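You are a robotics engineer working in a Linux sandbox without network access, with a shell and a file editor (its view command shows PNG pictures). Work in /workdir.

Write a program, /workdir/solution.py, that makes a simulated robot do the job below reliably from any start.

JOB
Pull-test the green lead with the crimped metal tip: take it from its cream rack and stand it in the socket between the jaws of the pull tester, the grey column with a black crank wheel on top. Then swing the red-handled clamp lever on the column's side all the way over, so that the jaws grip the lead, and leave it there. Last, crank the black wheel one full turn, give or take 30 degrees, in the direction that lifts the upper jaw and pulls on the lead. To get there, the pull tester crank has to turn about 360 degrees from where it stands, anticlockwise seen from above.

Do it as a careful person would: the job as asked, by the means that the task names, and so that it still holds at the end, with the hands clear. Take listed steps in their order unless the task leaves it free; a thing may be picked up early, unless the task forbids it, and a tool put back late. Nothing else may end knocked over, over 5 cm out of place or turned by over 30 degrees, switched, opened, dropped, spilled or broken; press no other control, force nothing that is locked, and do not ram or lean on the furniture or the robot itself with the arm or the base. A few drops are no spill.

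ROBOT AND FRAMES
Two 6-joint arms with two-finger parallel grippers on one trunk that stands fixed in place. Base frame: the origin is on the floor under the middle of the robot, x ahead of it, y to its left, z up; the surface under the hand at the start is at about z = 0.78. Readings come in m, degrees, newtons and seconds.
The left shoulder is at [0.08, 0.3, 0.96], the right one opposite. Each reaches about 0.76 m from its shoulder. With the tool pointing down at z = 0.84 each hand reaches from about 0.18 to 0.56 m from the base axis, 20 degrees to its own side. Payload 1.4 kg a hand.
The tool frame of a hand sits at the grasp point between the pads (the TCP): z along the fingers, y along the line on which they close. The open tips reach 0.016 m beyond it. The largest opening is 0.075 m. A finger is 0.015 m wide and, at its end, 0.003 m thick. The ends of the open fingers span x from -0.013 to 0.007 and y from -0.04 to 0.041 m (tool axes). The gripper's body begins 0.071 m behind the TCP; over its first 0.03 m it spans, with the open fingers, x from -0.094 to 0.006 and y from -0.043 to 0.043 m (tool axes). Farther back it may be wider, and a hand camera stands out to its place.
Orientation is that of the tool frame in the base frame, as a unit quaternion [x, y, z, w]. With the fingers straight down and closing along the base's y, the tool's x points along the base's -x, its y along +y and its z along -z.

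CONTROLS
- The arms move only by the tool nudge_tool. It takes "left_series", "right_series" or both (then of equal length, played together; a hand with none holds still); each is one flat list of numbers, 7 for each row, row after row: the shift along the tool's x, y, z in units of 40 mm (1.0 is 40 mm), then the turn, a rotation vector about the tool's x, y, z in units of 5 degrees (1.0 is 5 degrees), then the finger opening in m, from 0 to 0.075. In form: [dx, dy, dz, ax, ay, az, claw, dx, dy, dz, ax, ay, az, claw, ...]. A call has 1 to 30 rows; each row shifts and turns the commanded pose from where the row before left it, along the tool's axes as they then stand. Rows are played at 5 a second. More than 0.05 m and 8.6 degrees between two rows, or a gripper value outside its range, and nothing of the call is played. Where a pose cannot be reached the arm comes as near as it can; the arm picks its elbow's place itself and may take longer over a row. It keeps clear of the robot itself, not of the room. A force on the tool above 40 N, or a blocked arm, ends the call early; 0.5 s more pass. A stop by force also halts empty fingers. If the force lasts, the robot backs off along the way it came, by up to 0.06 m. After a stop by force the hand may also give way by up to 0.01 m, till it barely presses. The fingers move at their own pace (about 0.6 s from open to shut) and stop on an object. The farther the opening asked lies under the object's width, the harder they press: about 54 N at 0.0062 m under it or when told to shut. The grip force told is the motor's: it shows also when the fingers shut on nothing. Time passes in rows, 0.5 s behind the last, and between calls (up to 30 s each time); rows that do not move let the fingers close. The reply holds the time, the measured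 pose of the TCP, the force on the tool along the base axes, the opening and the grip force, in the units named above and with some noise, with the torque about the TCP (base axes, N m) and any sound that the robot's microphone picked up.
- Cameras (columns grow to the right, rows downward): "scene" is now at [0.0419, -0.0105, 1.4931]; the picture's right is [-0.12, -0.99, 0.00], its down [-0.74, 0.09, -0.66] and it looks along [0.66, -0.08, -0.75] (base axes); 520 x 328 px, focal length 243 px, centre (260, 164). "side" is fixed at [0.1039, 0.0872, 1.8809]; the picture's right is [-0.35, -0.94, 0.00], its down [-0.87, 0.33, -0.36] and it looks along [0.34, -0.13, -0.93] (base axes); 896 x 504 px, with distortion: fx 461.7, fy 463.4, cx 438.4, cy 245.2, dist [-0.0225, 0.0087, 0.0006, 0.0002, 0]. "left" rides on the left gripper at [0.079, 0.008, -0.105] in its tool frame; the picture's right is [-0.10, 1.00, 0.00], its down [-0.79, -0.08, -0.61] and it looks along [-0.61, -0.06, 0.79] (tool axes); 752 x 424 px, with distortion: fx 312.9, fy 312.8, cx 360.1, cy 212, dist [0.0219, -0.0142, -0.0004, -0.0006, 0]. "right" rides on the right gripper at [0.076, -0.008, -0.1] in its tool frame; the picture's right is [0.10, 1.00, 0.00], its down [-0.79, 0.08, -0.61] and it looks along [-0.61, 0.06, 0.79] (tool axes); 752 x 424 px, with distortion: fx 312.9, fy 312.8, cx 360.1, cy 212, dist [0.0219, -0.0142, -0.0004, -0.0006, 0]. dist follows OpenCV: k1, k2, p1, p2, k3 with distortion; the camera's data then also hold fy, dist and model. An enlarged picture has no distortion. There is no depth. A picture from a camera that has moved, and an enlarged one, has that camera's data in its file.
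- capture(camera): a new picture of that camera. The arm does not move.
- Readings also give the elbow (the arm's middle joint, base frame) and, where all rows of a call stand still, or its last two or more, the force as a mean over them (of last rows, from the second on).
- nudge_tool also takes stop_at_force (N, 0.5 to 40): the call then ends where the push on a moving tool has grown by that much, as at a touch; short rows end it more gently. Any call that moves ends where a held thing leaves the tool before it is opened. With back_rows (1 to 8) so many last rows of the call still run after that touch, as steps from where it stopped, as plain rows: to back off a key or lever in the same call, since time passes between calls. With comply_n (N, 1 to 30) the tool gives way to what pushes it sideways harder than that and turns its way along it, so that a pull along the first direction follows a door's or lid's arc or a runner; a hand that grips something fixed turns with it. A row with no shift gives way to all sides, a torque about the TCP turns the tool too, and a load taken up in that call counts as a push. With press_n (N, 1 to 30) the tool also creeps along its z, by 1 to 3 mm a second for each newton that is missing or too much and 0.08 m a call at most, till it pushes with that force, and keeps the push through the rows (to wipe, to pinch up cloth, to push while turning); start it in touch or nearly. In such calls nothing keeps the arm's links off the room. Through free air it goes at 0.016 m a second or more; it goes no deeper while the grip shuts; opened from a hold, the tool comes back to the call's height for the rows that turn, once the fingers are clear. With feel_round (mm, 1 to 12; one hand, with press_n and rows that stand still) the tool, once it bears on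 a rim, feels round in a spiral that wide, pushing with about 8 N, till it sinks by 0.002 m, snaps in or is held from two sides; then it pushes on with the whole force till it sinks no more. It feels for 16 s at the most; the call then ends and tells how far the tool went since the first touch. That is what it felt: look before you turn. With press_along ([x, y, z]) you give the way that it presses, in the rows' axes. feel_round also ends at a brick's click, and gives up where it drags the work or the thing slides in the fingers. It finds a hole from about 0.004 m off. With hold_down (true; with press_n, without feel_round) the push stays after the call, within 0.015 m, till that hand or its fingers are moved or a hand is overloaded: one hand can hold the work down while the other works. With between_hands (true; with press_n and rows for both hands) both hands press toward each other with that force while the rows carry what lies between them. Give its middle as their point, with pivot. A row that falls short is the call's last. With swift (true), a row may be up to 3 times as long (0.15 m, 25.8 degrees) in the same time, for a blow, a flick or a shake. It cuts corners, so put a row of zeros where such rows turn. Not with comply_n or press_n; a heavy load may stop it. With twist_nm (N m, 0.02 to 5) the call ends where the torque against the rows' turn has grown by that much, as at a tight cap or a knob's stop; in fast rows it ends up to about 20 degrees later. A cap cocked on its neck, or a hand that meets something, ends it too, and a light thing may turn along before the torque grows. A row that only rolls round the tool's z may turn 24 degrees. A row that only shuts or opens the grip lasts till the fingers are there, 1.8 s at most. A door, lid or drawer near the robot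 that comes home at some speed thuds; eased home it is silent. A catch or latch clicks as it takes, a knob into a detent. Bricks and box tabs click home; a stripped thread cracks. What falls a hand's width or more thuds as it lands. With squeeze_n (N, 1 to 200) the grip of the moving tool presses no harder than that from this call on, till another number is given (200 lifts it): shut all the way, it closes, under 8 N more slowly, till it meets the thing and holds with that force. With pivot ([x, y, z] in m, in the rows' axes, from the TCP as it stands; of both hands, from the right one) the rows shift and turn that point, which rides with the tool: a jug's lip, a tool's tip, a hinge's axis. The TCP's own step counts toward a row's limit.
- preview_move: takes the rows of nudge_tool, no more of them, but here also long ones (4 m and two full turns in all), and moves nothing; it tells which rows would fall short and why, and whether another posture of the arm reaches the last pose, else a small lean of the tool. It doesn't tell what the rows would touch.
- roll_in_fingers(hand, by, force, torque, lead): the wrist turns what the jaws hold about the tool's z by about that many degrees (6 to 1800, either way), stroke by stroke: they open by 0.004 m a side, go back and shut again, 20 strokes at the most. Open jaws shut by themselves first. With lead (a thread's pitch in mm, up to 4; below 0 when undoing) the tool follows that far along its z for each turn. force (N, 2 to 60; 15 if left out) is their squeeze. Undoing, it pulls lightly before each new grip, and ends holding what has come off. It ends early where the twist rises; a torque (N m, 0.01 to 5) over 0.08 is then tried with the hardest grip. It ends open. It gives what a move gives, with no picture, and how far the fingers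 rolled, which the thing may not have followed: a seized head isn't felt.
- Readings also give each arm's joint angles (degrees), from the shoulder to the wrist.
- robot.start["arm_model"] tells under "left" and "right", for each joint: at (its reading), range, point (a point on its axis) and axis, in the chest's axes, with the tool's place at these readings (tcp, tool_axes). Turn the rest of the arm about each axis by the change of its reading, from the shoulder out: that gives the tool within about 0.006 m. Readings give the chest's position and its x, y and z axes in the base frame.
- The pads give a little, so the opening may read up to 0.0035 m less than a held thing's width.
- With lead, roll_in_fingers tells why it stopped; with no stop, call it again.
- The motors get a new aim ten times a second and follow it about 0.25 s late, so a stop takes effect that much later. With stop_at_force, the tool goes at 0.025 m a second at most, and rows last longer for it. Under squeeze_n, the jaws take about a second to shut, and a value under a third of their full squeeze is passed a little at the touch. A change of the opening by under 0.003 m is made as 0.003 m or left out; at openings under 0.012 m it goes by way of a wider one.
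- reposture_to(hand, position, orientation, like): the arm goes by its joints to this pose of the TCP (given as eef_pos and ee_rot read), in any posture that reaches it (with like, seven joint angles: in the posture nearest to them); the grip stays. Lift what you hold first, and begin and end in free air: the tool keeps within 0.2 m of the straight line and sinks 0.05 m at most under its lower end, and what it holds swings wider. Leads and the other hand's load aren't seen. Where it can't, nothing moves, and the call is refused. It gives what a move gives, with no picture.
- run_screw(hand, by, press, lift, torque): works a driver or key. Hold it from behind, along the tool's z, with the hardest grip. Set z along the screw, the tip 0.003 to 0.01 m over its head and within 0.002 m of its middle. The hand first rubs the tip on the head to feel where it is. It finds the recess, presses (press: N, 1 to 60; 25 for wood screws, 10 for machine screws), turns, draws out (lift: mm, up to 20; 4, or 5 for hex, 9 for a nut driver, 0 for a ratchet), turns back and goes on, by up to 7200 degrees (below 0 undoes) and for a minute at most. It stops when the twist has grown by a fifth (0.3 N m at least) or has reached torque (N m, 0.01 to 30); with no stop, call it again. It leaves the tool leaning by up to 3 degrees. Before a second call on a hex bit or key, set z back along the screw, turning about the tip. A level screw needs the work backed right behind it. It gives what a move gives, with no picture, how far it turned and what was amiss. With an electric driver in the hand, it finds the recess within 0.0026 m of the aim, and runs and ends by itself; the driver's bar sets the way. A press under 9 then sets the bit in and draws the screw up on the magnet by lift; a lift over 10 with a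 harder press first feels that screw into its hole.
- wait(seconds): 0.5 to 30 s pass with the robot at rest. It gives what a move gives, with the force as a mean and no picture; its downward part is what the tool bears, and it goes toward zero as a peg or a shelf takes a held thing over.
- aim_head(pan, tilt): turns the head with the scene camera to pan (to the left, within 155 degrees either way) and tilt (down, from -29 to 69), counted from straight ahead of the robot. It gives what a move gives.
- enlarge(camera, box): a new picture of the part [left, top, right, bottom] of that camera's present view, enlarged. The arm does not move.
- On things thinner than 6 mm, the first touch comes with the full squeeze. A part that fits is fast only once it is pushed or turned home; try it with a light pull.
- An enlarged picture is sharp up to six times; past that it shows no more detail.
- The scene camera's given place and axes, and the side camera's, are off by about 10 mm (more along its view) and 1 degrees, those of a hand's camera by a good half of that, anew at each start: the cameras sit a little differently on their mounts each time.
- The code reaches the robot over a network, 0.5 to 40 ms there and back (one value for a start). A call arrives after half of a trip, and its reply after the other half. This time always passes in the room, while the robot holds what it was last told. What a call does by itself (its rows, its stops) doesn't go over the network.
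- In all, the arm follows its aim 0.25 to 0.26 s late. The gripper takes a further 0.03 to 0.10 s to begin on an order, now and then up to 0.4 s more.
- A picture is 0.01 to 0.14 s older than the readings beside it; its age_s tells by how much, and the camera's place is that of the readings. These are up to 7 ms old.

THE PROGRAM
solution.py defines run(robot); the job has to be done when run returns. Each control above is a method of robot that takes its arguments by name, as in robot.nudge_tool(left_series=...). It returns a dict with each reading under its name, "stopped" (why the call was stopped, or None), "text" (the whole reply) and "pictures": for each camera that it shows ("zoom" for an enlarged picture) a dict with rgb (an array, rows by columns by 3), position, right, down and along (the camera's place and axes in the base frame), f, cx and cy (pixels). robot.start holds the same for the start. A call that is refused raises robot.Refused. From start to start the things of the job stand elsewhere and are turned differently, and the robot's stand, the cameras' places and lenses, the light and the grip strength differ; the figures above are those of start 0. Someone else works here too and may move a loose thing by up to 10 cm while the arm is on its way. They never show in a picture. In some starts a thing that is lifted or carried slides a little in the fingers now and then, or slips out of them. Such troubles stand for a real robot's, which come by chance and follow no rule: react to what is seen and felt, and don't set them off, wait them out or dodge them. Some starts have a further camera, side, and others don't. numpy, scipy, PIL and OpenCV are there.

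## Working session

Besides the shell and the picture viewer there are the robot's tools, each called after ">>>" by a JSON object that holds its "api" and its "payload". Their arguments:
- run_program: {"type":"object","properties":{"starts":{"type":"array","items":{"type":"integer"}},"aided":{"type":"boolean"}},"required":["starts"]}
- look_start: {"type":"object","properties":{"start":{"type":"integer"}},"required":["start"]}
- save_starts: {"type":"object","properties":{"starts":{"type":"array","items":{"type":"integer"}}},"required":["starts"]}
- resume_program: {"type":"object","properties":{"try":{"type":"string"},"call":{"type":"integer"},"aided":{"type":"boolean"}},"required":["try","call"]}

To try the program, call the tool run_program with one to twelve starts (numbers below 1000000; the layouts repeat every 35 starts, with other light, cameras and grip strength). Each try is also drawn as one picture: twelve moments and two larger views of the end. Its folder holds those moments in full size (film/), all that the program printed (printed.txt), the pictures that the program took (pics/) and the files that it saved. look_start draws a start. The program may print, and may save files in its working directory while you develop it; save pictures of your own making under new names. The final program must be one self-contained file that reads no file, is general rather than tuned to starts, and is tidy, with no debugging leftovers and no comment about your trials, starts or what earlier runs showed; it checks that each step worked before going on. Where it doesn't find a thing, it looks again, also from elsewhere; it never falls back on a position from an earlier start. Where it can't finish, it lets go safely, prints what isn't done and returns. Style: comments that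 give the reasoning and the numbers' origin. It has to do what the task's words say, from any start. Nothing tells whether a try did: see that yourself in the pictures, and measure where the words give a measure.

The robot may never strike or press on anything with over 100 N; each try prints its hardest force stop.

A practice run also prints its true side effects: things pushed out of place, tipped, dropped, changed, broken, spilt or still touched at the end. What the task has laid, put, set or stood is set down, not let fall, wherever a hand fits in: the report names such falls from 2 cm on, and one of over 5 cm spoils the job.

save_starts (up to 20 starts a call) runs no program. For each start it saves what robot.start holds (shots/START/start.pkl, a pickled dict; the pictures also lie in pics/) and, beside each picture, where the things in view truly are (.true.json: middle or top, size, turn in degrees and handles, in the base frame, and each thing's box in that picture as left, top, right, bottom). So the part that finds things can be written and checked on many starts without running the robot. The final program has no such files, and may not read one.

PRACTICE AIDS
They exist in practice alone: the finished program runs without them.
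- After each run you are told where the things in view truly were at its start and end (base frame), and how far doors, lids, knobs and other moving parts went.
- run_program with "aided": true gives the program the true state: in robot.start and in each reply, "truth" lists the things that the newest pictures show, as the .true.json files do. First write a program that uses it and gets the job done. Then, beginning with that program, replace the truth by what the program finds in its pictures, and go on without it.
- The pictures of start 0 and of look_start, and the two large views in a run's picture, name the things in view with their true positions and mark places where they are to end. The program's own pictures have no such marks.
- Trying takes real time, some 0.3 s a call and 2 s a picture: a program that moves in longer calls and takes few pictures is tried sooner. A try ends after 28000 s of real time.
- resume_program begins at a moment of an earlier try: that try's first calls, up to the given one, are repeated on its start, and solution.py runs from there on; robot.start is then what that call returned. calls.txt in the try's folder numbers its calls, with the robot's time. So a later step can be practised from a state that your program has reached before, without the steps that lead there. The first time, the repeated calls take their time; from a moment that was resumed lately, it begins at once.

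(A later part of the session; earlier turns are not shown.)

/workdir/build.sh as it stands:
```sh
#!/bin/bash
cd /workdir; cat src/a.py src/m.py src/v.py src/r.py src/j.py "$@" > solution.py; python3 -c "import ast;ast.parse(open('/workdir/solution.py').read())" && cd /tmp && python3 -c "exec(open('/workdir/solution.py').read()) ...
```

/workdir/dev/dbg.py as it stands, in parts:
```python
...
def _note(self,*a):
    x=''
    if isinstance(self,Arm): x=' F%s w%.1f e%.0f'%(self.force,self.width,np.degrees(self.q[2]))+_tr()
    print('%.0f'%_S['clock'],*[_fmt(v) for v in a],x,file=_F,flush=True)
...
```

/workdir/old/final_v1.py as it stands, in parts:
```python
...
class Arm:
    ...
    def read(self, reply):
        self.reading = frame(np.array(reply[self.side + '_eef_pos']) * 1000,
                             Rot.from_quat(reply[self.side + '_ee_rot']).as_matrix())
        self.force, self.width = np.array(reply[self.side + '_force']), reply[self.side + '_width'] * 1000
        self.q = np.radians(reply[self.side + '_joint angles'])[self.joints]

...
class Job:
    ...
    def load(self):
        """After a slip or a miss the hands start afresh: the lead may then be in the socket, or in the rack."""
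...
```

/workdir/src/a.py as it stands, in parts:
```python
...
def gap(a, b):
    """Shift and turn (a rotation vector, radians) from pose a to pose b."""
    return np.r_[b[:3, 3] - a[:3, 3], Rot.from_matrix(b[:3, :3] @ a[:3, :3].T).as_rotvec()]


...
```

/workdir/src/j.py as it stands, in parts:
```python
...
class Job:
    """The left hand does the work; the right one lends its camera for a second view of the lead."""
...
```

View /workdir/runs/032_start223/film.png

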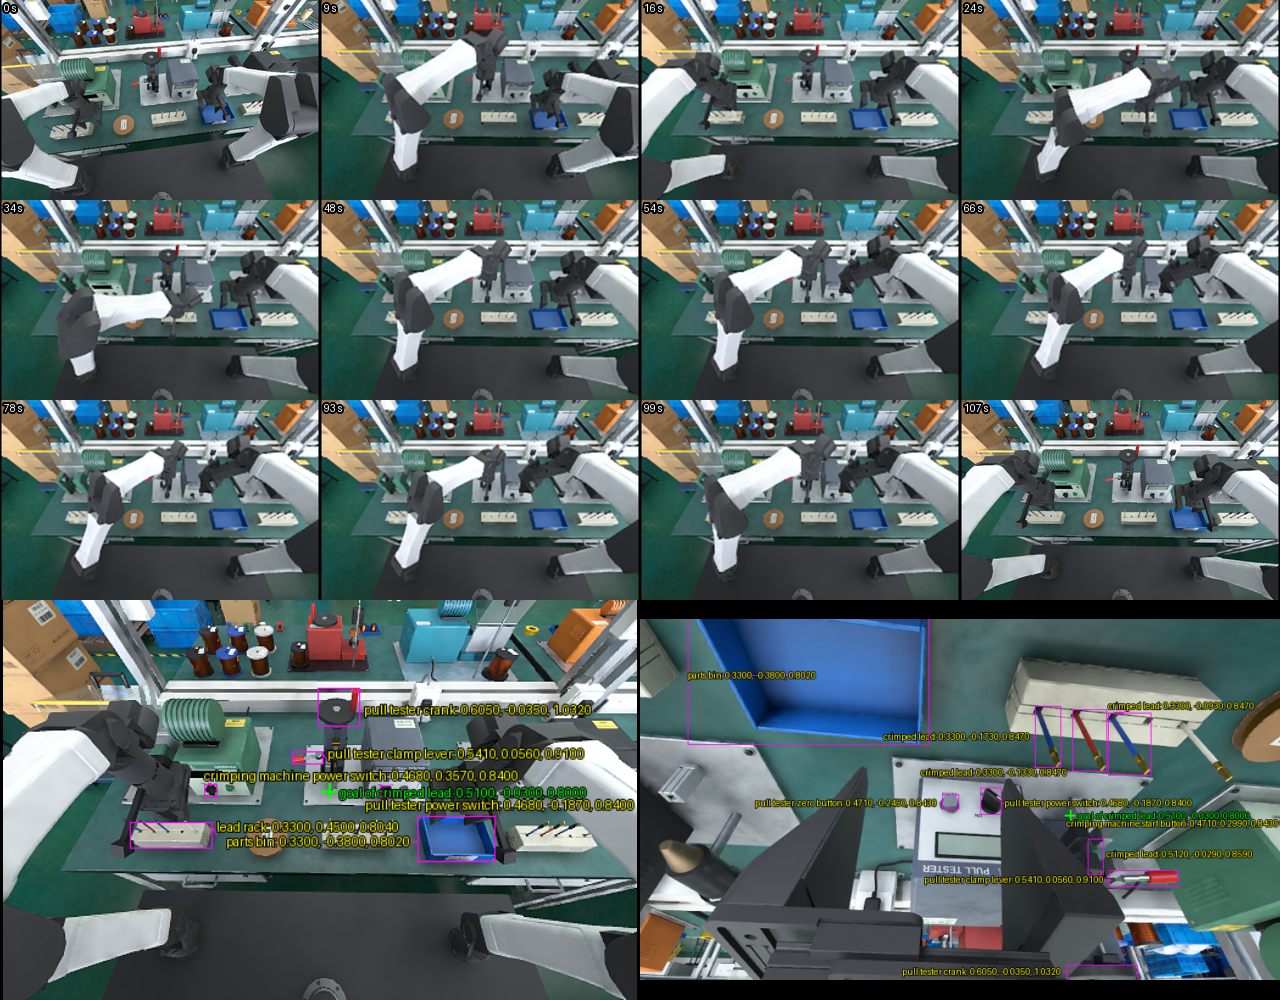

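```bash
cd /workdir; cat > dev/dbg2.py <<'EOF'

_c1=Job.call
def _c2(self,control,**k):
    t=_S['clock']
    r=_c1(self,control,**k)
    for a in (self.left,self.right):
        if a.side+'_series' in k:
            _note(self,'   .',a.side,'rows',len(k[a.side+'_series'])//7,'dt %.1f'%(r['clock']-t),'q',np.degrees(a.q),'pos',a.reading[:3,3],'aim-read',gap(a.reading,a.aim)*[1,1,1,57,57,57],'F',a.force)
    return r
Job.call=_c2
EOF
./build.sh dev/dbg.py dev/dbg2.py; head -c 1500 runs/032_start223/calls.txt | head -30
```

```text
1 1.6 s aim_head
2 1.6 s capture
3 4.0 s enlarge
4 8.6 s nudge_tool
5 8.6 s capture
6 12.1 s nudge_tool
7 16.1 s nudge_tool
8 17.1 s aim_head
9 17.2 s capture
10 18.5 s enlarge
11 24.0 s nudge_tool
12 24.0 s capture
13 27.0 s nudge_tool
14 27.1 s capture
15 29.3 s nudge_tool
16 30.6 s nudge_tool
17 32.0 s nudge_tool
18 33.3 s nudge_tool
19 34.5 s nudge_tool
20 35.6 s nudge_tool
21 36.5 s nudge_tool
22 36.6 s capture
23 38.9 s nudge_tool
24 39.0 s capture
25 42.4 s nudge_tool
26 43.7 s nudge_tool
27 45.2 s nudge_tool
28 45.3 s capture
29 47.7 s nudge_tool
30 51.1 s nudge_tool
```

>>> {"api": "run_program", "payload": {"starts": [223]}}

```text
start 223: the program ran to its end; ended at 355 s after 234 calls; force stops 0; side effects: none; picture: runs/033_start223/film.png
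truly, at the start (base frame, m): crimped lead middle [0.33, -0.053, 0.847], turned -180.0 degrees; pull tester lead socket top [0.51, -0.03, 0.8], turned -90.0 degrees; pull tester clamp lever middle [0.541, 0.056, 0.91], turned to 0.0 degrees (shut 0.0, open 70.0); pull tester crank middle [0.605, -0.035, 1.032], turned to -0.0 degrees (shut 0.0, open 360.0); bare lead middle [0.33, 0.37, 0.847], turned 0.0 degrees; parts bin middle [0.33, -0.38, 0.802], turned -90.0 degrees; crimped lead middle [0.33, -0.173, 0.847], turned 180.0 degrees; bare lead middle [0.33, 0.45, 0.847], turned 0.0 degrees; terminal reel middle [0.33, 0.17, 0.791], turned -1.0 degrees; crimping machine start button middle [0.471, 0.299, 0.843], slid to -0.0 (shut 0.0, open 0.004); lead rack middle [0.33, 0.45, 0.804], turned -90.0 degrees; crimping machine power switch middle [0.468, 0.357, 0.84], turned to -0.0 degrees (shut 0.0, open 90.0); crimped lead middle [0.33, -0.133, 0.847], turned 180.0 degrees; pull tester zero button middle [0.471, -0.245, 0.843], slid to -0.0 (shut 0.0, open 0.004); bare lead middle [0.33, 0.49, 0.847], turned 0.0 degrees; pull tester power switch middle [0.468, -0.187, 0.84], turned to -0.0 degrees (shut 0.0, open 90.0)
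truly, at the end (base frame, m): crimped lead middle [0.512, -0.032, 0.863], turned 180.0 degrees; pull tester lead socket top [0.51, -0.03, 0.8], turned -90.0 degrees; pull tester clamp lever middle [0.513, 0.024, 0.91], turned to 70.0 degrees (shut 0.0, open 70.0); pull tester crank middle [0.605, -0.035, 1.032], turned to 354.8 degrees (shut 0.0, open 360.0); crimped lead middle [0.33, -0.173, 0.847], turned -180.0 degrees; crimped lead middle [0.33, -0.133, 0.847], turned -180.0 degrees; parts bin middle [0.33, -0.38, 0.802], turned -90.0 degrees; pull tester zero button middle [0.471, -0.245, 0.843], slid to -0.0 (shut 0.0, open 0.004); crimped lead middle [0.33, -0.093, 0.847], turned -180.0 degrees; bare lead middle [0.33, 0.49, 0.847], turned 0.0 degrees; lead rack middle [0.33, 0.45, 0.804], turned -90.0 degrees; crimping machine start button middle [0.471, 0.299, 0.843], slid to -0.0 (shut 0.0, open 0.004); pull tester power switch middle [0.468, -0.187, 0.84], turned to -0.0 degrees (shut 0.0, open 90.0); crimping machine power switch middle [0.468, 0.357, 0.84], turned to -0.0 degrees (shut 0.0, open 90.0); terminal reel middle [0.33, 0.17, 0.791], turned -1.0 degrees; lead rack middle [0.33, -0.093, 0.804], turned 90.0 degrees
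truly, parts that move: pull tester clamp lever turns from 0 (shut) to 70 (open) degrees: 0 at the start, 0 to 70 on the way, 70 at the end; pull tester crank turns from 0 (shut) to 360 (open) degrees: -0 at the start, -0 to 354.9 on the way, 354.8 at the end; crimping machine start button slides from 0 (shut) to 4 (open) mm: -0 at the start, -0 to -0 on the way, -0 at the end; crimping machine power switch turns from 0 (shut) to 90 (open) degrees: -0 at the start, -0 to -0 on the way, -0 at the end; pull tester zero button slides from 0 (shut) to 4 (open) mm: -0 at the start, -0 to -0 on the way, -0 at the end; pull tester power switch turns from 0 (shut) to 90 (open) degrees: -0 at the start, -0 to -0 on the way, -0 at the end; pull tester upper jaw slides from 0 (shut) to 18 (open) mm: 0 at the start, 0 to 14.4 on the way, 14.4 at the end; pull tester lead nut slides from 0 (shut) to 40 (open) mm: -0 at the start, -0 to 9.9 on the way, 9.9 at the end
Done: the lead is clamped in the tester, and the crank has made one turn.
```

```bash
cd /workdir; sed -n '/stereo/,$p' runs/033_start223/log.txt | awk '$1>=70 && $1<=100' | cut -c1-230; cat > solution.py <<'EOF'
def run(robot):
    print(robot.start['text'])
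EOF
```

```text
70    . left rows 3 dt 1.1 q [ 42.6  42.8  52.8  49.1 117.5  33.2] pos [504.7 -33.8 978.5] aim-read [-0.1 -0.7  1.  -0.6 -0.4 -0.4] F [ 2.3 -3.6  1.7] 
70    lower [  1.   -0.3 -10.4] 0  F[ 2.3 -3.6  1.7] w1.0 e53
72    . left rows 3 dt 1.2 q [ 42.6  42.8  53.2  48.5 117.5  33.2] pos [505.4 -34.5 977. ] aim-read [-0.2 -0.2  0.  -0.5 -0.1 -0.4] F [ 2.7 -3.2  2.7] 
72    lower [-0.3  0.6 -8.9] 0  F[ 2.7 -3.2  2.7] w1.0 e53
73    . left rows 3 dt 1.1 q [ 42.6  42.7  54.   48.  117.5  33.2] pos [505.3 -33.9 973.6] aim-read [-0.2 -0.4  0.9 -0.6 -0.3 -0.4] F [ 2.  -3.7  2.8] 
73    lower [ 0.3 -0.2 -5.5] 0  F[ 2.  -3.7  2.8] w1.0 e54
74    . left rows 3 dt 1.2 q [ 42.6  42.7  54.8  47.4 117.5  33.2] pos [504.9 -34.  969.7] aim-read [ 0.4 -0.5  2.3 -0.7 -0.4 -0.3] F [ 3.8 -4.2  2.6] 
74    lower [ 0.8 -0.4 -1.6] 0  F[ 3.8 -4.2  2.6] w1.0 e55
75    . left rows 2 dt 0.9 q [ 42.6  42.7  55.   47.  117.5  33.2] pos [505.2 -34.7 969.3] aim-read [ 0.5 -0.   1.2 -0.6 -0.3 -0.3] F [ 3.3 -3.1  1.8] 
75    lower [ 0.4  0.5 -1.2] 1.50  F[ 3.3 -3.1  1.8] w1.0 e55
76    . left rows 2 dt 0.9 q [ 42.6  42.7  55.1  46.8 117.5  33.2] pos [505.7 -34.4 969.1] aim-read [ 0.3 -0.  -0.1 -0.5 -0.2 -0.3] F [ 3.1 -4.5  2.3] 
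76    lower [-0.3  0.4 -1. ] 3.00  F[ 3.1 -4.5  2.3] w1.0 e55
77    . left rows 2 dt 1.0 q [ 42.5  42.7  55.3  46.5 117.5  33.2] pos [506.3 -34.5 968.3] aim-read [-0.5  0.3 -0.8 -0.5 -0.2 -0.4] F [ 2.3 -3.   1.1] 
77    lower [-0.9  0.6 -0.2] 0  F[ 2.3 -3.   1.1] w1.0 e55
77 look left 0.40 [ 0.   0.2 -0.3 -0.   0.  -0. ] 
77 look right 0.30 [ 0.1 -0.1  0.1  0.   0.   0. ] 
77   trace [ 0.4 -0.  36. ] [  1.4   1.5 134.5] 1.00 
77   trace [ 0.3 -0.1 36. ] [  1.5   1.4 134.5] 1.00 
77 stereo [ 0.4 -0.  35.9] [  1.5   1.5 134.4] moved [-0.1  0.1 -0.1] [ 0.1 -0.  -0.1] True 
81    . left rows 4 dt 4.1 q [ 42.6  42.7  57.2  45.1 117.5  33.2] pos [505.5 -34.  959.7] aim-read [-0.6 -0.1  3.8 -0.8 -0.5 -0.2] F [ 3.4 -4.1  1.4] 
81    lower [  1.   -0.8 -13.9] 0  F[ 3.4 -4.1  1.4] w1.0 e57
82    . left rows 4 dt 1.3 q [ 42.6  42.7  58.   44.3 117.5  33.2] pos [505.7 -34.4 956.3] aim-read [-0.2 -0.2  3.2 -0.7 -0.4 -0.3] F [ 3.1 -4.   1.1] 
82    lower [  0.6  -0.3 -10.5] 0  F[ 3.1 -4.   1.1] w1.0 e58
84    . left rows 4 dt 1.4 q [ 42.5  42.6  59.   43.2 117.5  33.2] pos [506.1 -34.4 952.3] aim-read [-0.2 -0.4  3.2 -0.6 -0.4 -0.3] F [ 3.4 -4.4  1.9] 
84    lower [ 0.2 -0.1 -6.6] 0  F[ 3.4 -4.4  1.9] w1.0 e59
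85    . left rows 3 dt 1.1 q [ 42.5  42.6  59.7  42.4 117.5  33.2] pos [506.4 -34.5 949.3] aim-read [-0.4 -0.4  2.3 -0.7 -0.4 -0.4] F [ 2.1 -2.2  0.8] 
85    lower [-0.1 -0.1 -3.5] 0  F[ 2.1 -2.2  0.8] w1.0 e60
86    . left rows 3 dt 1.2 q [ 42.5  42.6  60.3  42.  117.5  33.2] pos [506.1 -34.2 946.5] aim-read [-0.2 -0.8  3.  -0.7 -0.4 -0.3] F [ 4.3 -4.3  1.4] 
86    lower [ 0.2 -0.5 -0.7] 0  F[ 4.3 -4.3  1.4] w1.0 e60
86 release at [[ -1.2   0.5  14. ] [  0.4   1.8 112.5]] 
87    . left rows 4 dt 1.5 q [ 42.5  42.6  60.7  41.4 117.5  33. ] pos [506.4 -34.2 945. ] aim-read [-0.5 -0.8  4.5 -0.8 -0.3 -0.2] F [ 3.7 -4.7  1. ] 
89    . left rows 6 dt 1.7 q [ 44.5  37.3  61.2  47.8 117.8  34.8] pos [477.1 -32.3 979.2] aim-read [-1.2 -2.3 10.3 -0.8 -1.3  0.2] F [ 1.1  1.2 -2.5] 
90    . left rows 3 dt 1.2 q [ 46.   35.4  64.   46.5 119.5  34.8] pos [467.2 -35.8 983. ] aim-read [-0.5  0.1  2.8 -0.  -0.6  0.1] F [ 5.  -4.6  1.7] 
90 go left True [488.1 -48.5 977. ] [ 0.5 -0.1 -2.8  0.   0.6 -0.1]  F[ 5.  -4.6  1.7] w15.8 e64
90 look left 0.40 [ 1.8  2.6  0.1  0.1 -0.1  0.2] 
90 stands [0.  0.6 0. ] [-0.1 -1.2 98.5] 1.00 [-0.1 -1.2 99.3] 
95    . right rows 13 dt 4.5 q [  4.5  -9.7 111.7  66.   88.9   0.1] pos [ 293.6 -278.3  983.8] aim-read [-3.1 -2.7 -1.2 -0.2  0.2 -0.8] F [2.7 1.5 1.4] 
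95 go right True [ 306.2 -302.4  984.5] [ 3.1  2.7  1.2  0.2 -0.2  0.8]  F[2.7 1.5 1.4] w75.0 e112
98    . left rows 15 dt 3.6 q [ 18.5  29.9  80.   30.4  60.6 -32.2] pos [534.7  77.  960.9] aim-read [-0.2 -0.4 -9.2  0.2  0.7 -0.6] F [ 0.1 -0.3  1.7] 
98 go left True [557.7  66.3 943. ] [ 0.2  0.4  9.2 -0.2 -0.7  0.6]  F[ 0.1 -0.3  1.7] w39.8 e80
98 look left 0.34 [-3.4 -3.5  2.7 -2.7  2.5 -0.1] 
```

>>> {"api": "resume_program", "payload": {"try": "032_start223", "call": 63}}

```text
start 223: the program ran to its end; ended at 93 s after 0 calls; force stops 0; side effects: puller head is still touched; puller jaw is still touched; puller clamp was not taken as far as it goes; picture: runs/034_start223/film.png
truly, at the start (base frame, m): crimped lead middle [0.33, -0.053, 0.847], turned -180.0 degrees; pull tester lead socket top [0.51, -0.03, 0.8], turned -90.0 degrees; pull tester clamp lever middle [0.541, 0.056, 0.91], turned to 0.0 degrees (shut 0.0, open 70.0); pull tester crank middle [0.605, -0.035, 1.032], turned to -0.0 degrees (shut 0.0, open 360.0); bare lead middle [0.33, 0.37, 0.847], turned 0.0 degrees; parts bin middle [0.33, -0.38, 0.802], turned -90.0 degrees; crimped lead middle [0.33, -0.173, 0.847], turned 180.0 degrees; bare lead middle [0.33, 0.45, 0.847], turned 0.0 degrees; terminal reel middle [0.33, 0.17, 0.791], turned -1.0 degrees; crimping machine start button middle [0.471, 0.299, 0.843], slid to -0.0 (shut 0.0, open 0.004); lead rack middle [0.33, 0.45, 0.804], turned -90.0 degrees; crimping machine power switch middle [0.468, 0.357, 0.84], turned to -0.0 degrees (shut 0.0, open 90.0); crimped lead middle [0.33, -0.133, 0.847], turned 180.0 degrees; pull tester zero button middle [0.471, -0.245, 0.843], slid to -0.0 (shut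 0.0, open 0.004); bare lead middle [0.33, 0.49, 0.847], turned 0.0 degrees; pull tester power switch middle [0.468, -0.187, 0.84], turned to -0.0 degrees (shut 0.0, open 90.0)
truly, at the end (base frame, m): crimped lead middle [0.512, -0.029, 0.859], turned -175.0 degrees; pull tester lead socket top [0.51, -0.03, 0.8], turned -90.0 degrees; pull tester clamp lever middle [0.541, 0.056, 0.91], turned to 0.0 degrees (shut 0.0, open 70.0); pull tester crank middle [0.605, -0.035, 1.032], turned to -0.0 degrees (shut 0.0, open 360.0); pull tester upper jaw middle [0.511, -0.008, 0.907], slid to -0.0 (shut 0.0, open 0.018); pull tester pulling head middle [0.541, -0.031, 0.907], slid to 0.0003 (shut 0.0, open 0.042); pull tester lead nut middle [0.557, -0.03, 0.961], slid to -0.0 (shut 0.0, open 0.04); pull tester lower jaw middle [0.511, -0.008, 0.859], slid to 0.0 (shut 0.0, open 0.018); pull tester power switch middle [0.468, -0.187, 0.84], turned to -0.0 degrees (shut 0.0, open 90.0); pull tester zero button middle [0.471, -0.245, 0.843], slid to -0.0 (shut 0.0, open 0.004); crimped lead middle [0.33, -0.173, 0.847], turned -180.0 degrees; crimped lead middle [0.33, -0.133, 0.847], turned -180.0 degrees; crimped lead middle [0.33, -0.013, 0.847], turned -180.0 degrees; crimped lead middle [0.33, -0.093, 0.847], turned -180.0 degrees; lead rack middle [0.33, -0.093, 0.804], turned 90.0 degrees; parts bin middle [0.33, -0.38, 0.802], turned -90.0 degrees
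truly, parts that move: pull tester clamp lever turns from 0 (shut) to 70 (open) degrees: 0 at the start, 0 to 0 on the way, 0 at the end; pull tester crank turns from 0 (shut) to 360 (open) degrees: -0 at the start, -0 to -0 on the way, -0 at the end; crimping machine start button slides from 0 (shut) to 4 (open) mm: -0 at the start, -0 to -0 on the way, -0 at the end; crimping machine power switch turns from 0 (shut) to 90 (open) degrees: -0 at the start, -0 to -0 on the way, -0 at the end; pull tester zero button slides from 0 (shut) to 4 (open) mm: -0 at the start, -0 to -0 on the way, -0 at the end; pull tester power switch turns from 0 (shut) to 90 (open) degrees: -0 at the start, -0 to -0 on the way, -0 at the end; pull tester upper jaw slides from 0 (shut) to 18 (open) mm: 0 at the start, 0 to 0 on the way, -0 at the end; pull tester lead nut slides from 0 (shut) to 40 (open) mm: -0 at the start, -0 to -0 on the way, -0 at the end
clock: 93.4
left_eef_pos: [0.5068, -0.0315, 0.9407]
left_ee_rot: [0.004, 0.929, -0.002, 0.371]
left_force: [3.6, -5.4, 1.7]
left_mean force: [3.73, -4.73, 1.76]
left_ft_torque: [0.25, 0.24, 0.16]
left_width: 0.0115
left_gripper_force: 0.1
left_joint angles: [42.2, 42.0, 0.0, 62.8, 39.8, 117.2, 32.8]
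left_elbow: [0.2061, 0.1681, 1.1561]
right_eef_pos: [0.4091, -0.1992, 1.01]
right_ee_rot: [-0.459, 0.821, 0.168, 0.295]
right_force: [-2.2, 0.4, -0.5]
right_mean force: [-2.15, -0.28, -0.67]
right_ft_torque: [-0.02, 0.06, -0.07]
right_width: 0.075
right_gripper_force: 0.1
right_joint angles: [7.1, 1.9, 0.0, 100.1, 50.9, 59.9, -43.9]
right_elbow: [0.088, -0.2961, 1.2241]
left joints allow a turn about the tool's z of: [150.0, -80.0]
chest position: [-0.0, -0.0001, 0.9601]
chest axes: [[1.0, 0.0, 0.0], [0.0, 1.0, 0.0], [0.0, 0.0, 1.0]]
head pan, tilt: [0.1, 57.0]
```

>>> {"api": "resume_program", "payload": {"try": "032_start223", "call": 64}}

```text
start 223: the program ran to its end; ended at 95 s after 0 calls; force stops 0; side effects: puller head is still touched; puller jaw is still touched; puller clamp was not taken as far as it goes; picture: runs/035_start223/film.png
truly, at the start (base frame, m): crimped lead middle [0.33, -0.053, 0.847], turned -180.0 degrees; pull tester lead socket top [0.51, -0.03, 0.8], turned -90.0 degrees; pull tester clamp lever middle [0.541, 0.056, 0.91], turned to 0.0 degrees (shut 0.0, open 70.0); pull tester crank middle [0.605, -0.035, 1.032], turned to -0.0 degrees (shut 0.0, open 360.0); bare lead middle [0.33, 0.37, 0.847], turned 0.0 degrees; parts bin middle [0.33, -0.38, 0.802], turned -90.0 degrees; crimped lead middle [0.33, -0.173, 0.847], turned 180.0 degrees; bare lead middle [0.33, 0.45, 0.847], turned 0.0 degrees; terminal reel middle [0.33, 0.17, 0.791], turned -1.0 degrees; crimping machine start button middle [0.471, 0.299, 0.843], slid to -0.0 (shut 0.0, open 0.004); lead rack middle [0.33, 0.45, 0.804], turned -90.0 degrees; crimping machine power switch middle [0.468, 0.357, 0.84], turned to -0.0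 degrees (shut 0.0, open 90.0); crimped lead middle [0.33, -0.133, 0.847], turned 180.0 degrees; pull tester zero button middle [0.471, -0.245, 0.843], slid to -0.0 (shut 0.0, open 0.004); bare lead middle [0.33, 0.49, 0.847], turned 0.0 degrees; pull tester power switch middle [0.468, -0.187, 0.84], turned to -0.0 degrees (shut 0.0, open 90.0)
truly, at the end (base frame, m): crimped lead middle [0.512, -0.029, 0.859], turned -175.0 degrees; pull tester lead socket top [0.51, -0.03, 0.8], turned -90.0 degrees; pull tester clamp lever middle [0.541, 0.056, 0.91], turned to 0.0 degrees (shut 0.0, open 70.0); pull tester crank middle [0.605, -0.035, 1.032], turned to 0.0 degrees (shut 0.0, open 360.0); pull tester upper jaw middle [0.511, -0.008, 0.907], slid to -0.0 (shut 0.0, open 0.018); pull tester pulling head middle [0.541, -0.031, 0.907], slid to -0.0 (shut 0.0, open 0.042); pull tester lead nut middle [0.557, -0.03, 0.961], slid to 0.0 (shut 0.0, open 0.04); pull tester lower jaw middle [0.511, -0.008, 0.859], slid to 0.0 (shut 0.0, open 0.018); pull tester power switch middle [0.468, -0.187, 0.84], turned to -0.0 degrees (shut 0.0, open 90.0); crimped lead middle [0.33, -0.173, 0.847], turned -180.0 degrees; crimped lead middle [0.33, -0.133, 0.847], turned -180.0 degrees; crimped lead middle [0.33, -0.013, 0.847], turned -180.0 degrees; crimped lead middle [0.33, -0.093, 0.847], turned -180.0 degrees; lead rack middle [0.33, -0.093, 0.804], turned 90.0 degrees; parts bin middle [0.33, -0.38, 0.802], turned -90.0 degrees; terminal reel middle [0.33, 0.17, 0.791], turned -1.0 degrees
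truly, parts that move: pull tester clamp lever turns from 0 (shut) to 70 (open) degrees: 0 at the start, 0 to 0 on the way, 0 at the end; pull tester crank turns from 0 (shut) to 360 (open) degrees: -0 at the start, -0 to -0 on the way, 0 at the end; crimping machine start button slides from 0 (shut) to 4 (open) mm: -0 at the start, -0 to -0 on the way, -0 at the end; crimping machine power switch turns from 0 (shut) to 90 (open) degrees: -0 at the start, -0 to -0 on the way, -0 at the end; pull tester zero button slides from 0 (shut) to 4 (open) mm: -0 at the start, -0 to -0 on the way, -0 at the end; pull tester power switch turns from 0 (shut) to 90 (open) degrees: -0 at the start, -0 to -0 on the way, -0 at the end; pull tester upper jaw slides from 0 (shut) to 18 (open) mm: -0 at the start, -0 to -0 on the way, -0 at the end; pull tester pulling head slides from 0 (shut) to 42 (open) mm: 0.3 at the start, -0 to 0.3 on the way, -0 at the end
clock: 95.2
left_eef_pos: [0.5033, -0.0348, 0.9443]
left_ee_rot: [-0.005, 0.928, -0.007, 0.373]
left_force: [18.2, -10.6, -9.1]
left_mean force: [18.59, -10.1, -9.58]
left_ft_torque: [-0.07, -0.03, -0.23]
left_width: 0.0118
left_gripper_force: 0.1
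left_joint angles: [42.7, 41.4, 0.0, 63.0, 40.0, 117.6, 34.4]
left_elbow: [0.2031, 0.1681, 1.1581]
right_eef_pos: [0.4092, -0.1992, 1.01]
right_ee_rot: [-0.459, 0.821, 0.168, 0.295]
right_force: [-2.1, 0.4, -0.4]
right_mean force: [-2.14, -0.24, -0.51]
right_ft_torque: [-0.02, 0.06, -0.07]
right_width: 0.075
right_gripper_force: 0.1
right_joint angles: [7.1, 1.9, 0.0, 100.0, 50.9, 59.9, -43.9]
right_elbow: [0.089, -0.2961, 1.2241]
left joints allow a turn about the tool's z of: [100.0, -80.0]
chest position: [0.0004, -0.0002, 0.9601]
chest axes: [[1.0, 0.0, -0.0005], [0.0, 1.0, 0.0001], [0.0005, -0.0001, 1.0]]
head pan, tilt: [0.1, 57.0]
```

>>> {"api": "resume_program", "payload": {"try": "032_start223", "call": 66}}

```text
start 223: the program ran to its end; ended at 98 s after 0 calls; force stops 0; side effects: puller clamp was not taken as far as it goes; picture: runs/036_start223/film.png
truly, at the start (base frame, m): crimped lead middle [0.33, -0.053, 0.847], turned -180.0 degrees; pull tester lead socket top [0.51, -0.03, 0.8], turned -90.0 degrees; pull tester clamp lever middle [0.541, 0.056, 0.91], turned to 0.0 degrees (shut 0.0, open 70.0); pull tester crank middle [0.605, -0.035, 1.032], turned to -0.0 degrees (shut 0.0, open 360.0); bare lead middle [0.33, 0.37, 0.847], turned 0.0 degrees; parts bin middle [0.33, -0.38, 0.802], turned -90.0 degrees; crimped lead middle [0.33, -0.173, 0.847], turned 180.0 degrees; bare lead middle [0.33, 0.45, 0.847], turned 0.0 degrees; terminal reel middle [0.33, 0.17, 0.791], turned -1.0 degrees; crimping machine start button middle [0.471, 0.299, 0.843], slid to -0.0 (shut 0.0, open 0.004); lead rack middle [0.33, 0.45, 0.804], turned -90.0 degrees; crimping machine power switch middle [0.468, 0.357, 0.84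], turned to -0.0 degrees (shut 0.0, open 90.0); crimped lead middle [0.33, -0.133, 0.847], turned 180.0 degrees; pull tester zero button middle [0.471, -0.245, 0.843], slid to -0.0 (shut 0.0, open 0.004); bare lead middle [0.33, 0.49, 0.847], turned 0.0 degrees; pull tester power switch middle [0.468, -0.187, 0.84], turned to -0.0 degrees (shut 0.0, open 90.0)
truly, at the end (base frame, m): crimped lead middle [0.512, -0.029, 0.859], turned -175.0 degrees; pull tester lead socket top [0.51, -0.03, 0.8], turned -90.0 degrees; pull tester clamp lever middle [0.541, 0.056, 0.91], turned to 0.0 degrees (shut 0.0, open 70.0); pull tester crank middle [0.605, -0.035, 1.032], turned to 0.0 degrees (shut 0.0, open 360.0); pull tester lead nut middle [0.557, -0.03, 0.961], slid to 0.0 (shut 0.0, open 0.04); pull tester upper jaw middle [0.511, -0.008, 0.907], slid to 0.0 (shut 0.0, open 0.018); pull tester pulling head middle [0.541, -0.031, 0.907], slid to 0.0 (shut 0.0, open 0.042); pull tester power switch middle [0.468, -0.187, 0.84], turned to -0.0 degrees (shut 0.0, open 90.0); crimped lead middle [0.33, -0.173, 0.847], turned -180.0 degrees; pull tester lower jaw middle [0.511, -0.008, 0.859], slid to 0.0 (shut 0.0, open 0.018); crimped lead middle [0.33, -0.133, 0.847], turned -180.0 degrees; crimped lead middle [0.33, -0.013, 0.847], turned -180.0 degrees; crimped lead middle [0.33, -0.093, 0.847], turned -180.0 degrees; lead rack middle [0.33, -0.093, 0.804], turned 90.0 degrees; parts bin middle [0.33, -0.38, 0.802], turned -90.0 degrees; terminal reel middle [0.33, 0.17, 0.791], turned -1.0 degrees
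truly, parts that move: pull tester clamp lever turns from 0 (shut) to 70 (open) degrees: 0 at the start, 0 to 0 on the way, 0 at the end; pull tester crank turns from 0 (shut) to 360 (open) degrees: -0 at the start, -0 to -0 on the way, 0 at the end; crimping machine start button slides from 0 (shut) to 4 (open) mm: -0 at the start, -0 to -0 on the way, -0 at the end; crimping machine power switch turns from 0 (shut) to 90 (open) degrees: -0 at the start, -0 to -0 on the way, -0 at the end; pull tester zero button slides from 0 (shut) to 4 (open) mm: -0 at the start, -0 to -0 on the way, -0 at the end; pull tester power switch turns from 0 (shut) to 90 (open) degrees: -0 at the start, -0 to -0 on the way, -0 at the end; pull tester upper jaw slides from 0 (shut) to 18 (open) mm: -0 at the start, -0 to -0 on the way, 0 at the end; pull tester pulling head slides from 0 (shut) to 42 (open) mm: 0.3 at the start, -0 to 0.3 on the way, 0 at the end
clock: 97.6
left_eef_pos: [0.4344, -0.0391, 1.0366]
left_ee_rot: [0.034, 0.924, -0.013, 0.382]
left_force: [-1.9, 0.5, 0.3]
left_mean force: [-2.4, 1.69, -0.23]
left_ft_torque: [-0.14, -0.03, 0.02]
left_width: 0.0158
left_gripper_force: 0.1
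left_joint angles: [49.1, 30.1, 0.0, 60.5, 54.2, 120.0, 35.2]
left_elbow: [0.1601, 0.1851, 1.1881]
right_eef_pos: [0.4092, -0.1991, 1.0101]
right_ee_rot: [-0.459, 0.821, 0.168, 0.295]
right_force: [-2.1, 0.5, -0.4]
right_mean force: [-2.13, -0.23, -0.49]
right_ft_torque: [-0.02, 0.06, -0.07]
right_width: 0.075
right_gripper_force: 0.1
right_joint angles: [7.1, 1.9, 0.0, 100.0, 50.9, 59.9, -43.9]
right_elbow: [0.089, -0.2961, 1.2241]
left joints allow a turn about the tool's z of: [160.0, -80.0]
chest position: [-0.0, -0.0001, 0.9601]
chest axes: [[1.0, 0.0, 0.0], [0.0, 1.0, 0.0], [0.0, 0.0, 1.0]]
head pan, tilt: [0.1, 57.0]
```

```bash
cd /workdir; cp old/final_v1.py solution.py; cat > dev/tipz.py <<'EOF'
import json,sys,glob
from PIL import Image
exec(open('/workdir/old/final_v1.py').read())
np.set_printoptions(precision=1,suppress=True,linewidth=200)
def pic(p):
    d=json.load(open(p.replace('.png','.json'))); d['rgb']=np.array(Image.open(p).convert('RGB')); return d
run_=sys.argv[1]
print(open(f'runs/{run_}/pics/000_left.json').read()[:600])
EOF
python3 dev/tipz.py 032_start223; echo; for f in runs/029_*/log.txt runs/024_*/log.txt runs/023_*/log.txt; do grep -B4 'release at' $f | grep lower | awk '{printf "%s ", $0}' | sed -E 's/F\[[^]]*\]//g; s/w[0-9.]+ e[0-9]+//g; s/ +/ /g' | cut -c1-170; grep 'release at' $f | cut -c1-45; done; cat dev/stats.py | head -40
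```

```text
{"position": [0.2274, 0.3093, 0.9901], "right": [0.0998, 0.995, 0.0065], "down": [0.783, -0.0826, 0.6166], "along": [0.614, -0.0564, -0.7873], "f": 312.9, "cx": 360.1, "cy": 212.0, "fy": 312.8, "dist": [0.0219, -0.0142, -0.0004, -0.0006, 0], "model": "radial", "age_s": 0.043}

86 lower [-0. -1. -9.9] 0 88 lower [-0.6 1. -8.1] 0 89 lower [-0.9 0.5 -5.4] 0 90 lower [-0.3 -0.2 0. ] 0 
90 release at [[ -0.7   0.2  12.1] [ -0.7   2
92 lower [ 0.5 -0.6 -4.1] 0 94 lower [-0.2 0. -3.6] 2.46 95 lower [-0. 0. -1.] 0 96 lower [-0. 0.1 0.1] 0 
96 release at [[ -1.   -0.1  13.7] [ -0.7   2
89 lower [ 0.5 0.2 -9. ] 0 91 lower [-0.6 0.4 -5.9] 0 92 lower [-0.7 0.2 -1.6] 0 93 lower [-0.2 0.4 -0.3] 0 
93 release at [[ -0.8  -0.4  14.2] [ -0.1   2
89 lower [-0. -0.1 -9.3] 0 90 lower [-0.2 0. -4.7] 0 91 lower [-0.5 0.2 -2.8] 0 92 lower [-0.1 -0.5 -0.3] 0 
92 release at [[ -0.9   0.5  12.1] [ -1.4   3
89 lower [-0.4 0.1 -9.6] 0 90 lower [ 0.4 -0.4 -4.3] 0 92 lower [-0.8 0.3 -3.1] 0 93 lower [-0. 0.2 0.8] 0 
93 release at [[ -1.   -0.2  13.5] [  0.7   1
93 lower [ 0.3 -0.2 -4.8] 0 94 lower [-0. 0.3 -2.8] 0 95 lower [ 0.1 0.4 -1.3] 0 96 lower [-0. 0.2 -0.1] 0 
96 release at [[ -1.   -0.2  12.9] [ -1.    2
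88 lower [-0.7 -0.1 -9.6] 0 90 lower [ 0.8 -0.1 -4.8] 0 91 lower [ 0.1 0.5 -3.6] 0 92 lower [ 0.8 -0.2 -0.9] 0 
92 release at [[ -1.8   0.2  12.3] [ -1.1   3
89 lower [ 0. -0.2 -11. ] 0 90 lower [ 0.1 0.6 -7.1] 0 92 lower [-0.7 0.8 -3.9] 0 93 lower [-0.2 0.3 -0.1] 0 
93 release at [[ -0.8  -0.3  14.6] [ -0.    2
87 lower [ 0.7 -0.1 -3.2] 0 88 lower [-0. 0.1 -3.8] 1.94 89 lower [-0.5 0.3 -2.4] 4.24 90 lower [-0. -0.1 1.2] 0 
90 release at [[ -1.    0.1  11.4] [  1.4   2
87 lower [ 0.9 -0.5 -5.2] 0 88 lower [-0.5 0.5 -5.1] 3.12 90 lower [ 0.3 -0.2 -1.1] 0 91 lower [ 0.2 -0.3 0.9] 0 
91 release at [[ -1.2   0.3   9.9] [ -1.2   3
86 lower [-0.5 0.6 -9.6] 0 87 lower [-0.4 0.4 -5.4] 0 88 lower [-0.1 0. -2.4] 0 89 lower [ 0. 0.3 -0.9] 0 
89 release at [[ -1.   -0.3  12.3] [ -1.3   3
87 lower [-0.2 0.4 -8.7] 0 89 lower [ 0. 0.5 -4.7] 0 90 lower [ 0.3 -0.5 -1. ] 0 91 lower [ 0.4 -0.4 1.1] 0 
91 release at [[ -1.4   0.4  13.3] [  0.1   2
86 lower [-0.7 0. -9.2] 0 88 lower [-0.1 -0.2 -4. ] 0 89 lower [ 0.4 0.5 -2.8] 0 90 lower [ 0.2 -0.1 -0.8] 0 
90 release at [[ -1.2   0.1  13.3] [ -1.6   2
86 lower [ 0.4 -0.2 -3.7] 0 87 lower [ 0.6 -0.3 -2. ] 0 88 lower [-0.4 0.6 -1.1] 1.50 89 lower [-0.7 0.7 0.3] 0 
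89 release at [[ -0.3  -0.7  12.2] [ -0.4   2
88 lower [-0. -0.4 -8.3] 0 89 lower [ 0.5 -0.2 -4.5] 0 90 lower [-0.5 -0. -3.7] 2.71 92 lower [-0.2 0.5 -0.8] 0 
92 release at [[ -0.8  -0.5  13.3] [ -0.5   1
86 lower [ 0.9 -0.8 -7.8] 0 87 lower [-0. -0.1 -4.1] 0 88 lower [-1. 0.7 -3. ] 0 89 lower [ 0.1 0.1 -0.3] 0 
89 release at [[ -1.1  -0.1  12.8] [ -1.    2
82 lower [ 0.3 -0.7 -11.1] 0 83 lower [ 0.5 -0. -8.1] 0 85 lower [-0.5 0.2 -6.5] 0 86 lower [ 0.2 0. -0.7] 0 
86 release at [[ -1.2  -0.   15.7] [ -0.2   1
84 lower [ 0.3 0.5 -11. ] 4.00 86 lower [ 1. -0.1 -6.2] 0 87 lower [-1.4 0.4 -6.3] 3.70 88 lower [-0.5 0.1 -0.5] 0 
88 release at [[ -0.5  -0.1  12.1] [  0.2   3
85 lower [-0.3 -0.3 -8. ] 0 86 lower [-0.7 0.9 -5.7] 0 88 lower [-0.3 0.2 -1.2] 0 89 lower [0.2 0. 0.9] 0 
89 release at [[ -1.2  -0.   11. ] [ -2.    2
84 lower [ 0.5 0.1 -11.1] 0 85 lower [-0. 0.6 -8.3] 0 86 lower [-0.5 0.6 -5.3] 0 88 lower [ 0.2 0. -0.1] 0 
88 release at [[ -1.2  -0.   13.3] [ -1.    3
84 lower [ -0.4 1.2 -13.6] 0 86 lower [-0.4 0.4 -8. ] 0 87 lower [-0.3 0.6 -4.6] 0 88 lower [-0.1 0. -0.9] 0 
88 release at [[ -0.9  -0.   13.9] [ -0.8   2
84 lower [ 1.1 -0.7 -4. ] 0 85 lower [-0.8 0.4 -4.1] 2.43 86 lower [-0.3 0.4 -1.3] 0 87 lower [-0.4 0.1 0.6] 0 
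87 release at [[ -0.6  -0.1  11.8] [ -0.4   2
88 lower [ 0.9 -0.4 -10. ] 0 90 lower [-0.2 0.2 -7.5] 0 91 lower [-0.1 0.1 -1.6] 0 92 lower [-0.4 0.3 -0.4] 0 
92 release at [[ -0.6  -0.3  15.1] [ -0.2   2
88 lower [ 0.3 0.7 -3.4] 0 89 lower [ 0.2 0.8 -3.2] 2.05 90 lower [ 0. 0.4 -1. ] 0 91 lower [-0.6 -0.1 -0.2] 1.50 
91 release at [[ -0.4   0.1  14.1] [  0.4   3
88 lower [-0.4 0.1 -5.2] 0 89 lower [-0.2 0.4 -2.2] 0 90 lower [-0.2 0.4 -1.2] 1.50 91 lower [-0.1 0.1 0.9] 0 
91 release at [[ -0.9  -0.1  12.4] [ -0.5   2
84 lower [-0.4 0.1 -7.1] 0 85 lower [-0.9 -0.1 -3.1] 0 86 lower [ 0.2 0.2 -1.3] 0 87 lower [-0.1 -0. 0. ] 0 
87 release at [[ -0.9   0.   13.8] [ -0.9   3
89 lower [ 0.8 -0.3 -4.2] 0 90 lower [-0.5 0.4 -4. ] 2.52 91 lower [-0.1 0.5 -1.1] 0 92 lower [ 0.5 -0.2 1.8] 0 
92 release at [[ -1.5   0.2   9.4] [ -1.1   2
87 lower [-0.2 0.2 -9.6] 0 89 lower [ 0.7 -0.7 -4.6] 0 90 lower [-0.1 0.2 -2.8] 0 91 lower [-0.3 0.4 -1. ] 0 
91 release at [[ -0.7  -0.4  12.8] [ -0.5   2
import re,glob,sys,numpy as np
np.set_printoptions(precision=1,suppress=True,linewidth=200)
num=lambda l:[float(x) for x in re.findall(r'-?\d+\.?\d*',l)]
for r in sys.argv[1:]:
  for d in sorted(glob.glob(f'/workdir/runs/{r}_*'),key=lambda d:int(d.split('start')[1])):
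    L=open(d+'/log.txt').read().split('\n')
    mv=[np.abs(num(l.split('moved')[1])[:6]).max() for l in L if 'stereo' in l]
    looks=[num(l)[1] for l in L if ' look ' in l]
    sv=[num(l)[-1] for l in L if ' survey ' in l]
    cal=[num(l)[1] for l in L if ' calib ' in l]
    st=[num(l)[-1] for l in L if ' stands ' in l]
    tip=[np.array(num(l)[1:4]) for l in L if ' tip ' in l]
    ins=[np.array(num(l)[1:4]) for l in L if 'stereo' in l][1:2]
    rel=[num(l)[3] for l in L if 'release at' in l]
    push=max([num(l)[2] for l in L if ' drive ' in l] or [0])
    F=max(np.linalg.norm(num(l.split(' F[')[1])[:3]) for l in L if ' F[' in l)
    ev=sum('MISSED' in l for l in L),sum('!! st' in l for l in L),sum('reach' in l for l in L),sum(' go ' in l and 'False' in l for l in L)
    print(d.split('start')[1].rjust(4),'slide %.1f'%max(mv or [0]),'look %.2f/%d'%(min(looks),len(looks)),'cal %.2f'%min(cal),'sv',' '.join('%.2f'%s for s in sv[:6]),'tip',*tip,'foot',*ins,'rel',*rel,'collar',*st,'push %.0f F %.0f'%(push,F),ev)
```

```bash
cd /workdir; grep -n "def lower" -A22 src/r.py; sed -n '/stereo/,$p' runs/033_start223/log.txt | awk '$1>=54 && $1<=70' | cut -c1-200; ls dev
```

```text
108:    def lower(self, point, goal, stride=4, patience=14):
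109-        """Bring a point of the tool's frame down to a goal, and give what is left of the way.
110-
111-        A steady descent keeps the joints' friction on one side, so the tool can be steered to a millimetre, which
112-        a move sideways alone cannot. It ends when the command has gone patience mm on and the point has not.
113-        """
114-        miss = goal - carry(self.pose, point)
115-        idle, best = 0, miss[2]
116-        while miss[2] < -1 and idle < patience:
117-            down = np.clip(-0.6 * miss[2], 1.5, stride)
118-            if not self.shift([*0.6 * np.clip(miss[:2], -stride, stride), -down], step=2, rest=1):
119-                break
120-            miss = goal - carry(self.pose, point)
121-            idle, best = (0, miss[2]) if miss[2] > best + 1 else (idle + down, best)
122-            self.note('   lower', miss, idle)
123-        return miss
124-
125-    def settle(self, goal, within):
126-        for _ in range(2):
127-            miss = gap(self.pose, goal)
128-            if norm(miss[:3]) > within:
129-                self.play([moved(self.aim, 0.7 * miss)], step=5)
130-
57    . left rows 8 dt 4.8 q [ 42.6  42.8  46.5  54.2 117.5  33.2] pos [ 504.2  -32.8 1007.1] aim-read [-0.2  1.2 -3.8  0.1  0.5 -0.4] F [-5.9  4.5 -3.6] 
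57 go left True [525.3 -43.9 995.6] [ 0.2 -1.2  3.8 -0.1 -0.5  0.4]  F[-5.9  4.5 -3.6] w1.0 e46
57 look left 0.41 [-0.2 -0.8 -0.6 -0.1  0.1 -0. ] 
59    . left rows 4 dt 2.6 q [ 42.5  42.8  47.2  53.9 117.5  33.2] pos [ 503.6  -32.  1003.4] aim-read [-0.8  0.7 -4.1 -0.   0.1 -0.2] F [ 1.3 -2.   2.2] 
59    lower [  0.4  -0.7 -16.5] 0  F[ 1.3 -2.   2.2] w1.0 e47
61    . left rows 4 dt 1.3 q [ 42.6  42.8  48.6  53.  117.5  33.2] pos [503.8 -32.1 997. ] aim-read [-0.7  0.4 -1.7 -0.4  0.  -0.3] F [ 2.8 -2.8  2.5] 
61    lower [  0.5  -1.3 -10.1] 0  F[ 2.8 -2.8  2.5] w1.0 e49
62    . left rows 4 dt 1.4 q [ 42.6  42.8  50.   52.  117.5  33.2] pos [503.2 -32.2 990.3] aim-read [ 0.1 -0.3  1.  -0.6 -0.5 -0.3] F [ 1.9 -2.2  1.4] 
62    lower [ 2.2 -1.7 -3.3] 0  F[ 1.9 -2.2  1.4] w1.0 e50
63    . left rows 3 dt 1.1 q [ 42.6  42.8  50.   51.9 117.5  33.2] pos [503.7 -32.5 990.4] aim-read [ 0.9 -1.  -1.  -0.5 -0.2 -0.3] F [-2.3  1.2 -0.2] 
63    lower [ 1.1 -1.2 -3.4] 1.99  F[-2.3  1.2 -0.2] w1.0 e50
64    . left rows 3 dt 1.2 q [ 42.6  42.8  50.   51.3 117.5  33.2] pos [505.2 -33.8 991.5] aim-read [ 0.1 -0.4 -4.2 -0.3  0.1 -0.3] F [ 0.8 -1.1  1.6] 
64    lower [-1.2  0.7 -4.6] 4.05  F[ 0.8 -1.1  1.6] w1.0 e50
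66    . left rows 3 dt 1.1 q [ 42.6  42.8  51.5  50.2 117.5  33.2] pos [505.1 -33.5 984.4] aim-read [-0.5 -0.3  0.1 -0.5 -0.1 -0.4] F [ 1.5 -2.2  1.7] 
66    lower [-0.5 -0.1  2.5] 0  F[ 1.5 -2.2  1.7] w1.0 e52
66 look left 0.41 [ 0.3  0.  -0.2  0.1  0.   0.1] 
66 look right 0.29 [ 0.  -0.  -0.2  0.  -0.   0.1] 
66   trace [-0.2  0.8 52.3] [  0.2   2.5 150.7] 1.00 
66   trace [-0.8  1.1 52.3] [  0.    2.6 150.7] 1.00 
66 stereo [-1.   0.9 52.4] [ -0.1   2.5 150.8] moved [-0.7  0.1  0.1] [-0.3 -0.   0.1] True 
69    . left rows 3 dt 3.8 q [ 42.6  42.8  51.9  49.9 117.5  33.2] pos [504.8 -33.7 982.8] aim-read [-0.5 -0.6 -0.8 -0.5 -0.2 -0.3] F [ 2.6 -3.7  1.9] 
69    lower [  0.6  -0.3 -14.7] 0  F[ 2.6 -3.7  1.9] w1.0 e52
70    . left rows 3 dt 1.1 q [ 42.6  42.8  52.8  49.1 117.5  33.2] pos [504.7 -33.8 978.5] aim-read [-0.1 -0.7  1.  -0.6 -0.4 -0.4] F [ 2.3 -3.6  1.7] 
70    lower [  1.   -0.3 -10.4] 0  F[ 2.3 -3.6  1.7] w1.0 e53
ba.py
bp.py
crop.py
dbg.py
dbg2.py
dims.py
e1.py
e2.py
e3.py
e4.py
e5.py
e6.py
e7.py
e8.py
e9.py
edit.py
exp1.py
exp2.py
exp3.py
exp4.py
exp5.py
fing.py
fing2.py
lib.py
lib0.py
model.py
mont.py
ov.py
plot.py
rack.py
reach.py
s1.py
s2.py
s3.py
s4.py
s5.py
s6.py
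s7.py
s8.py
stats.py
t1.py
tipz.py
vis.py
x1.py
```

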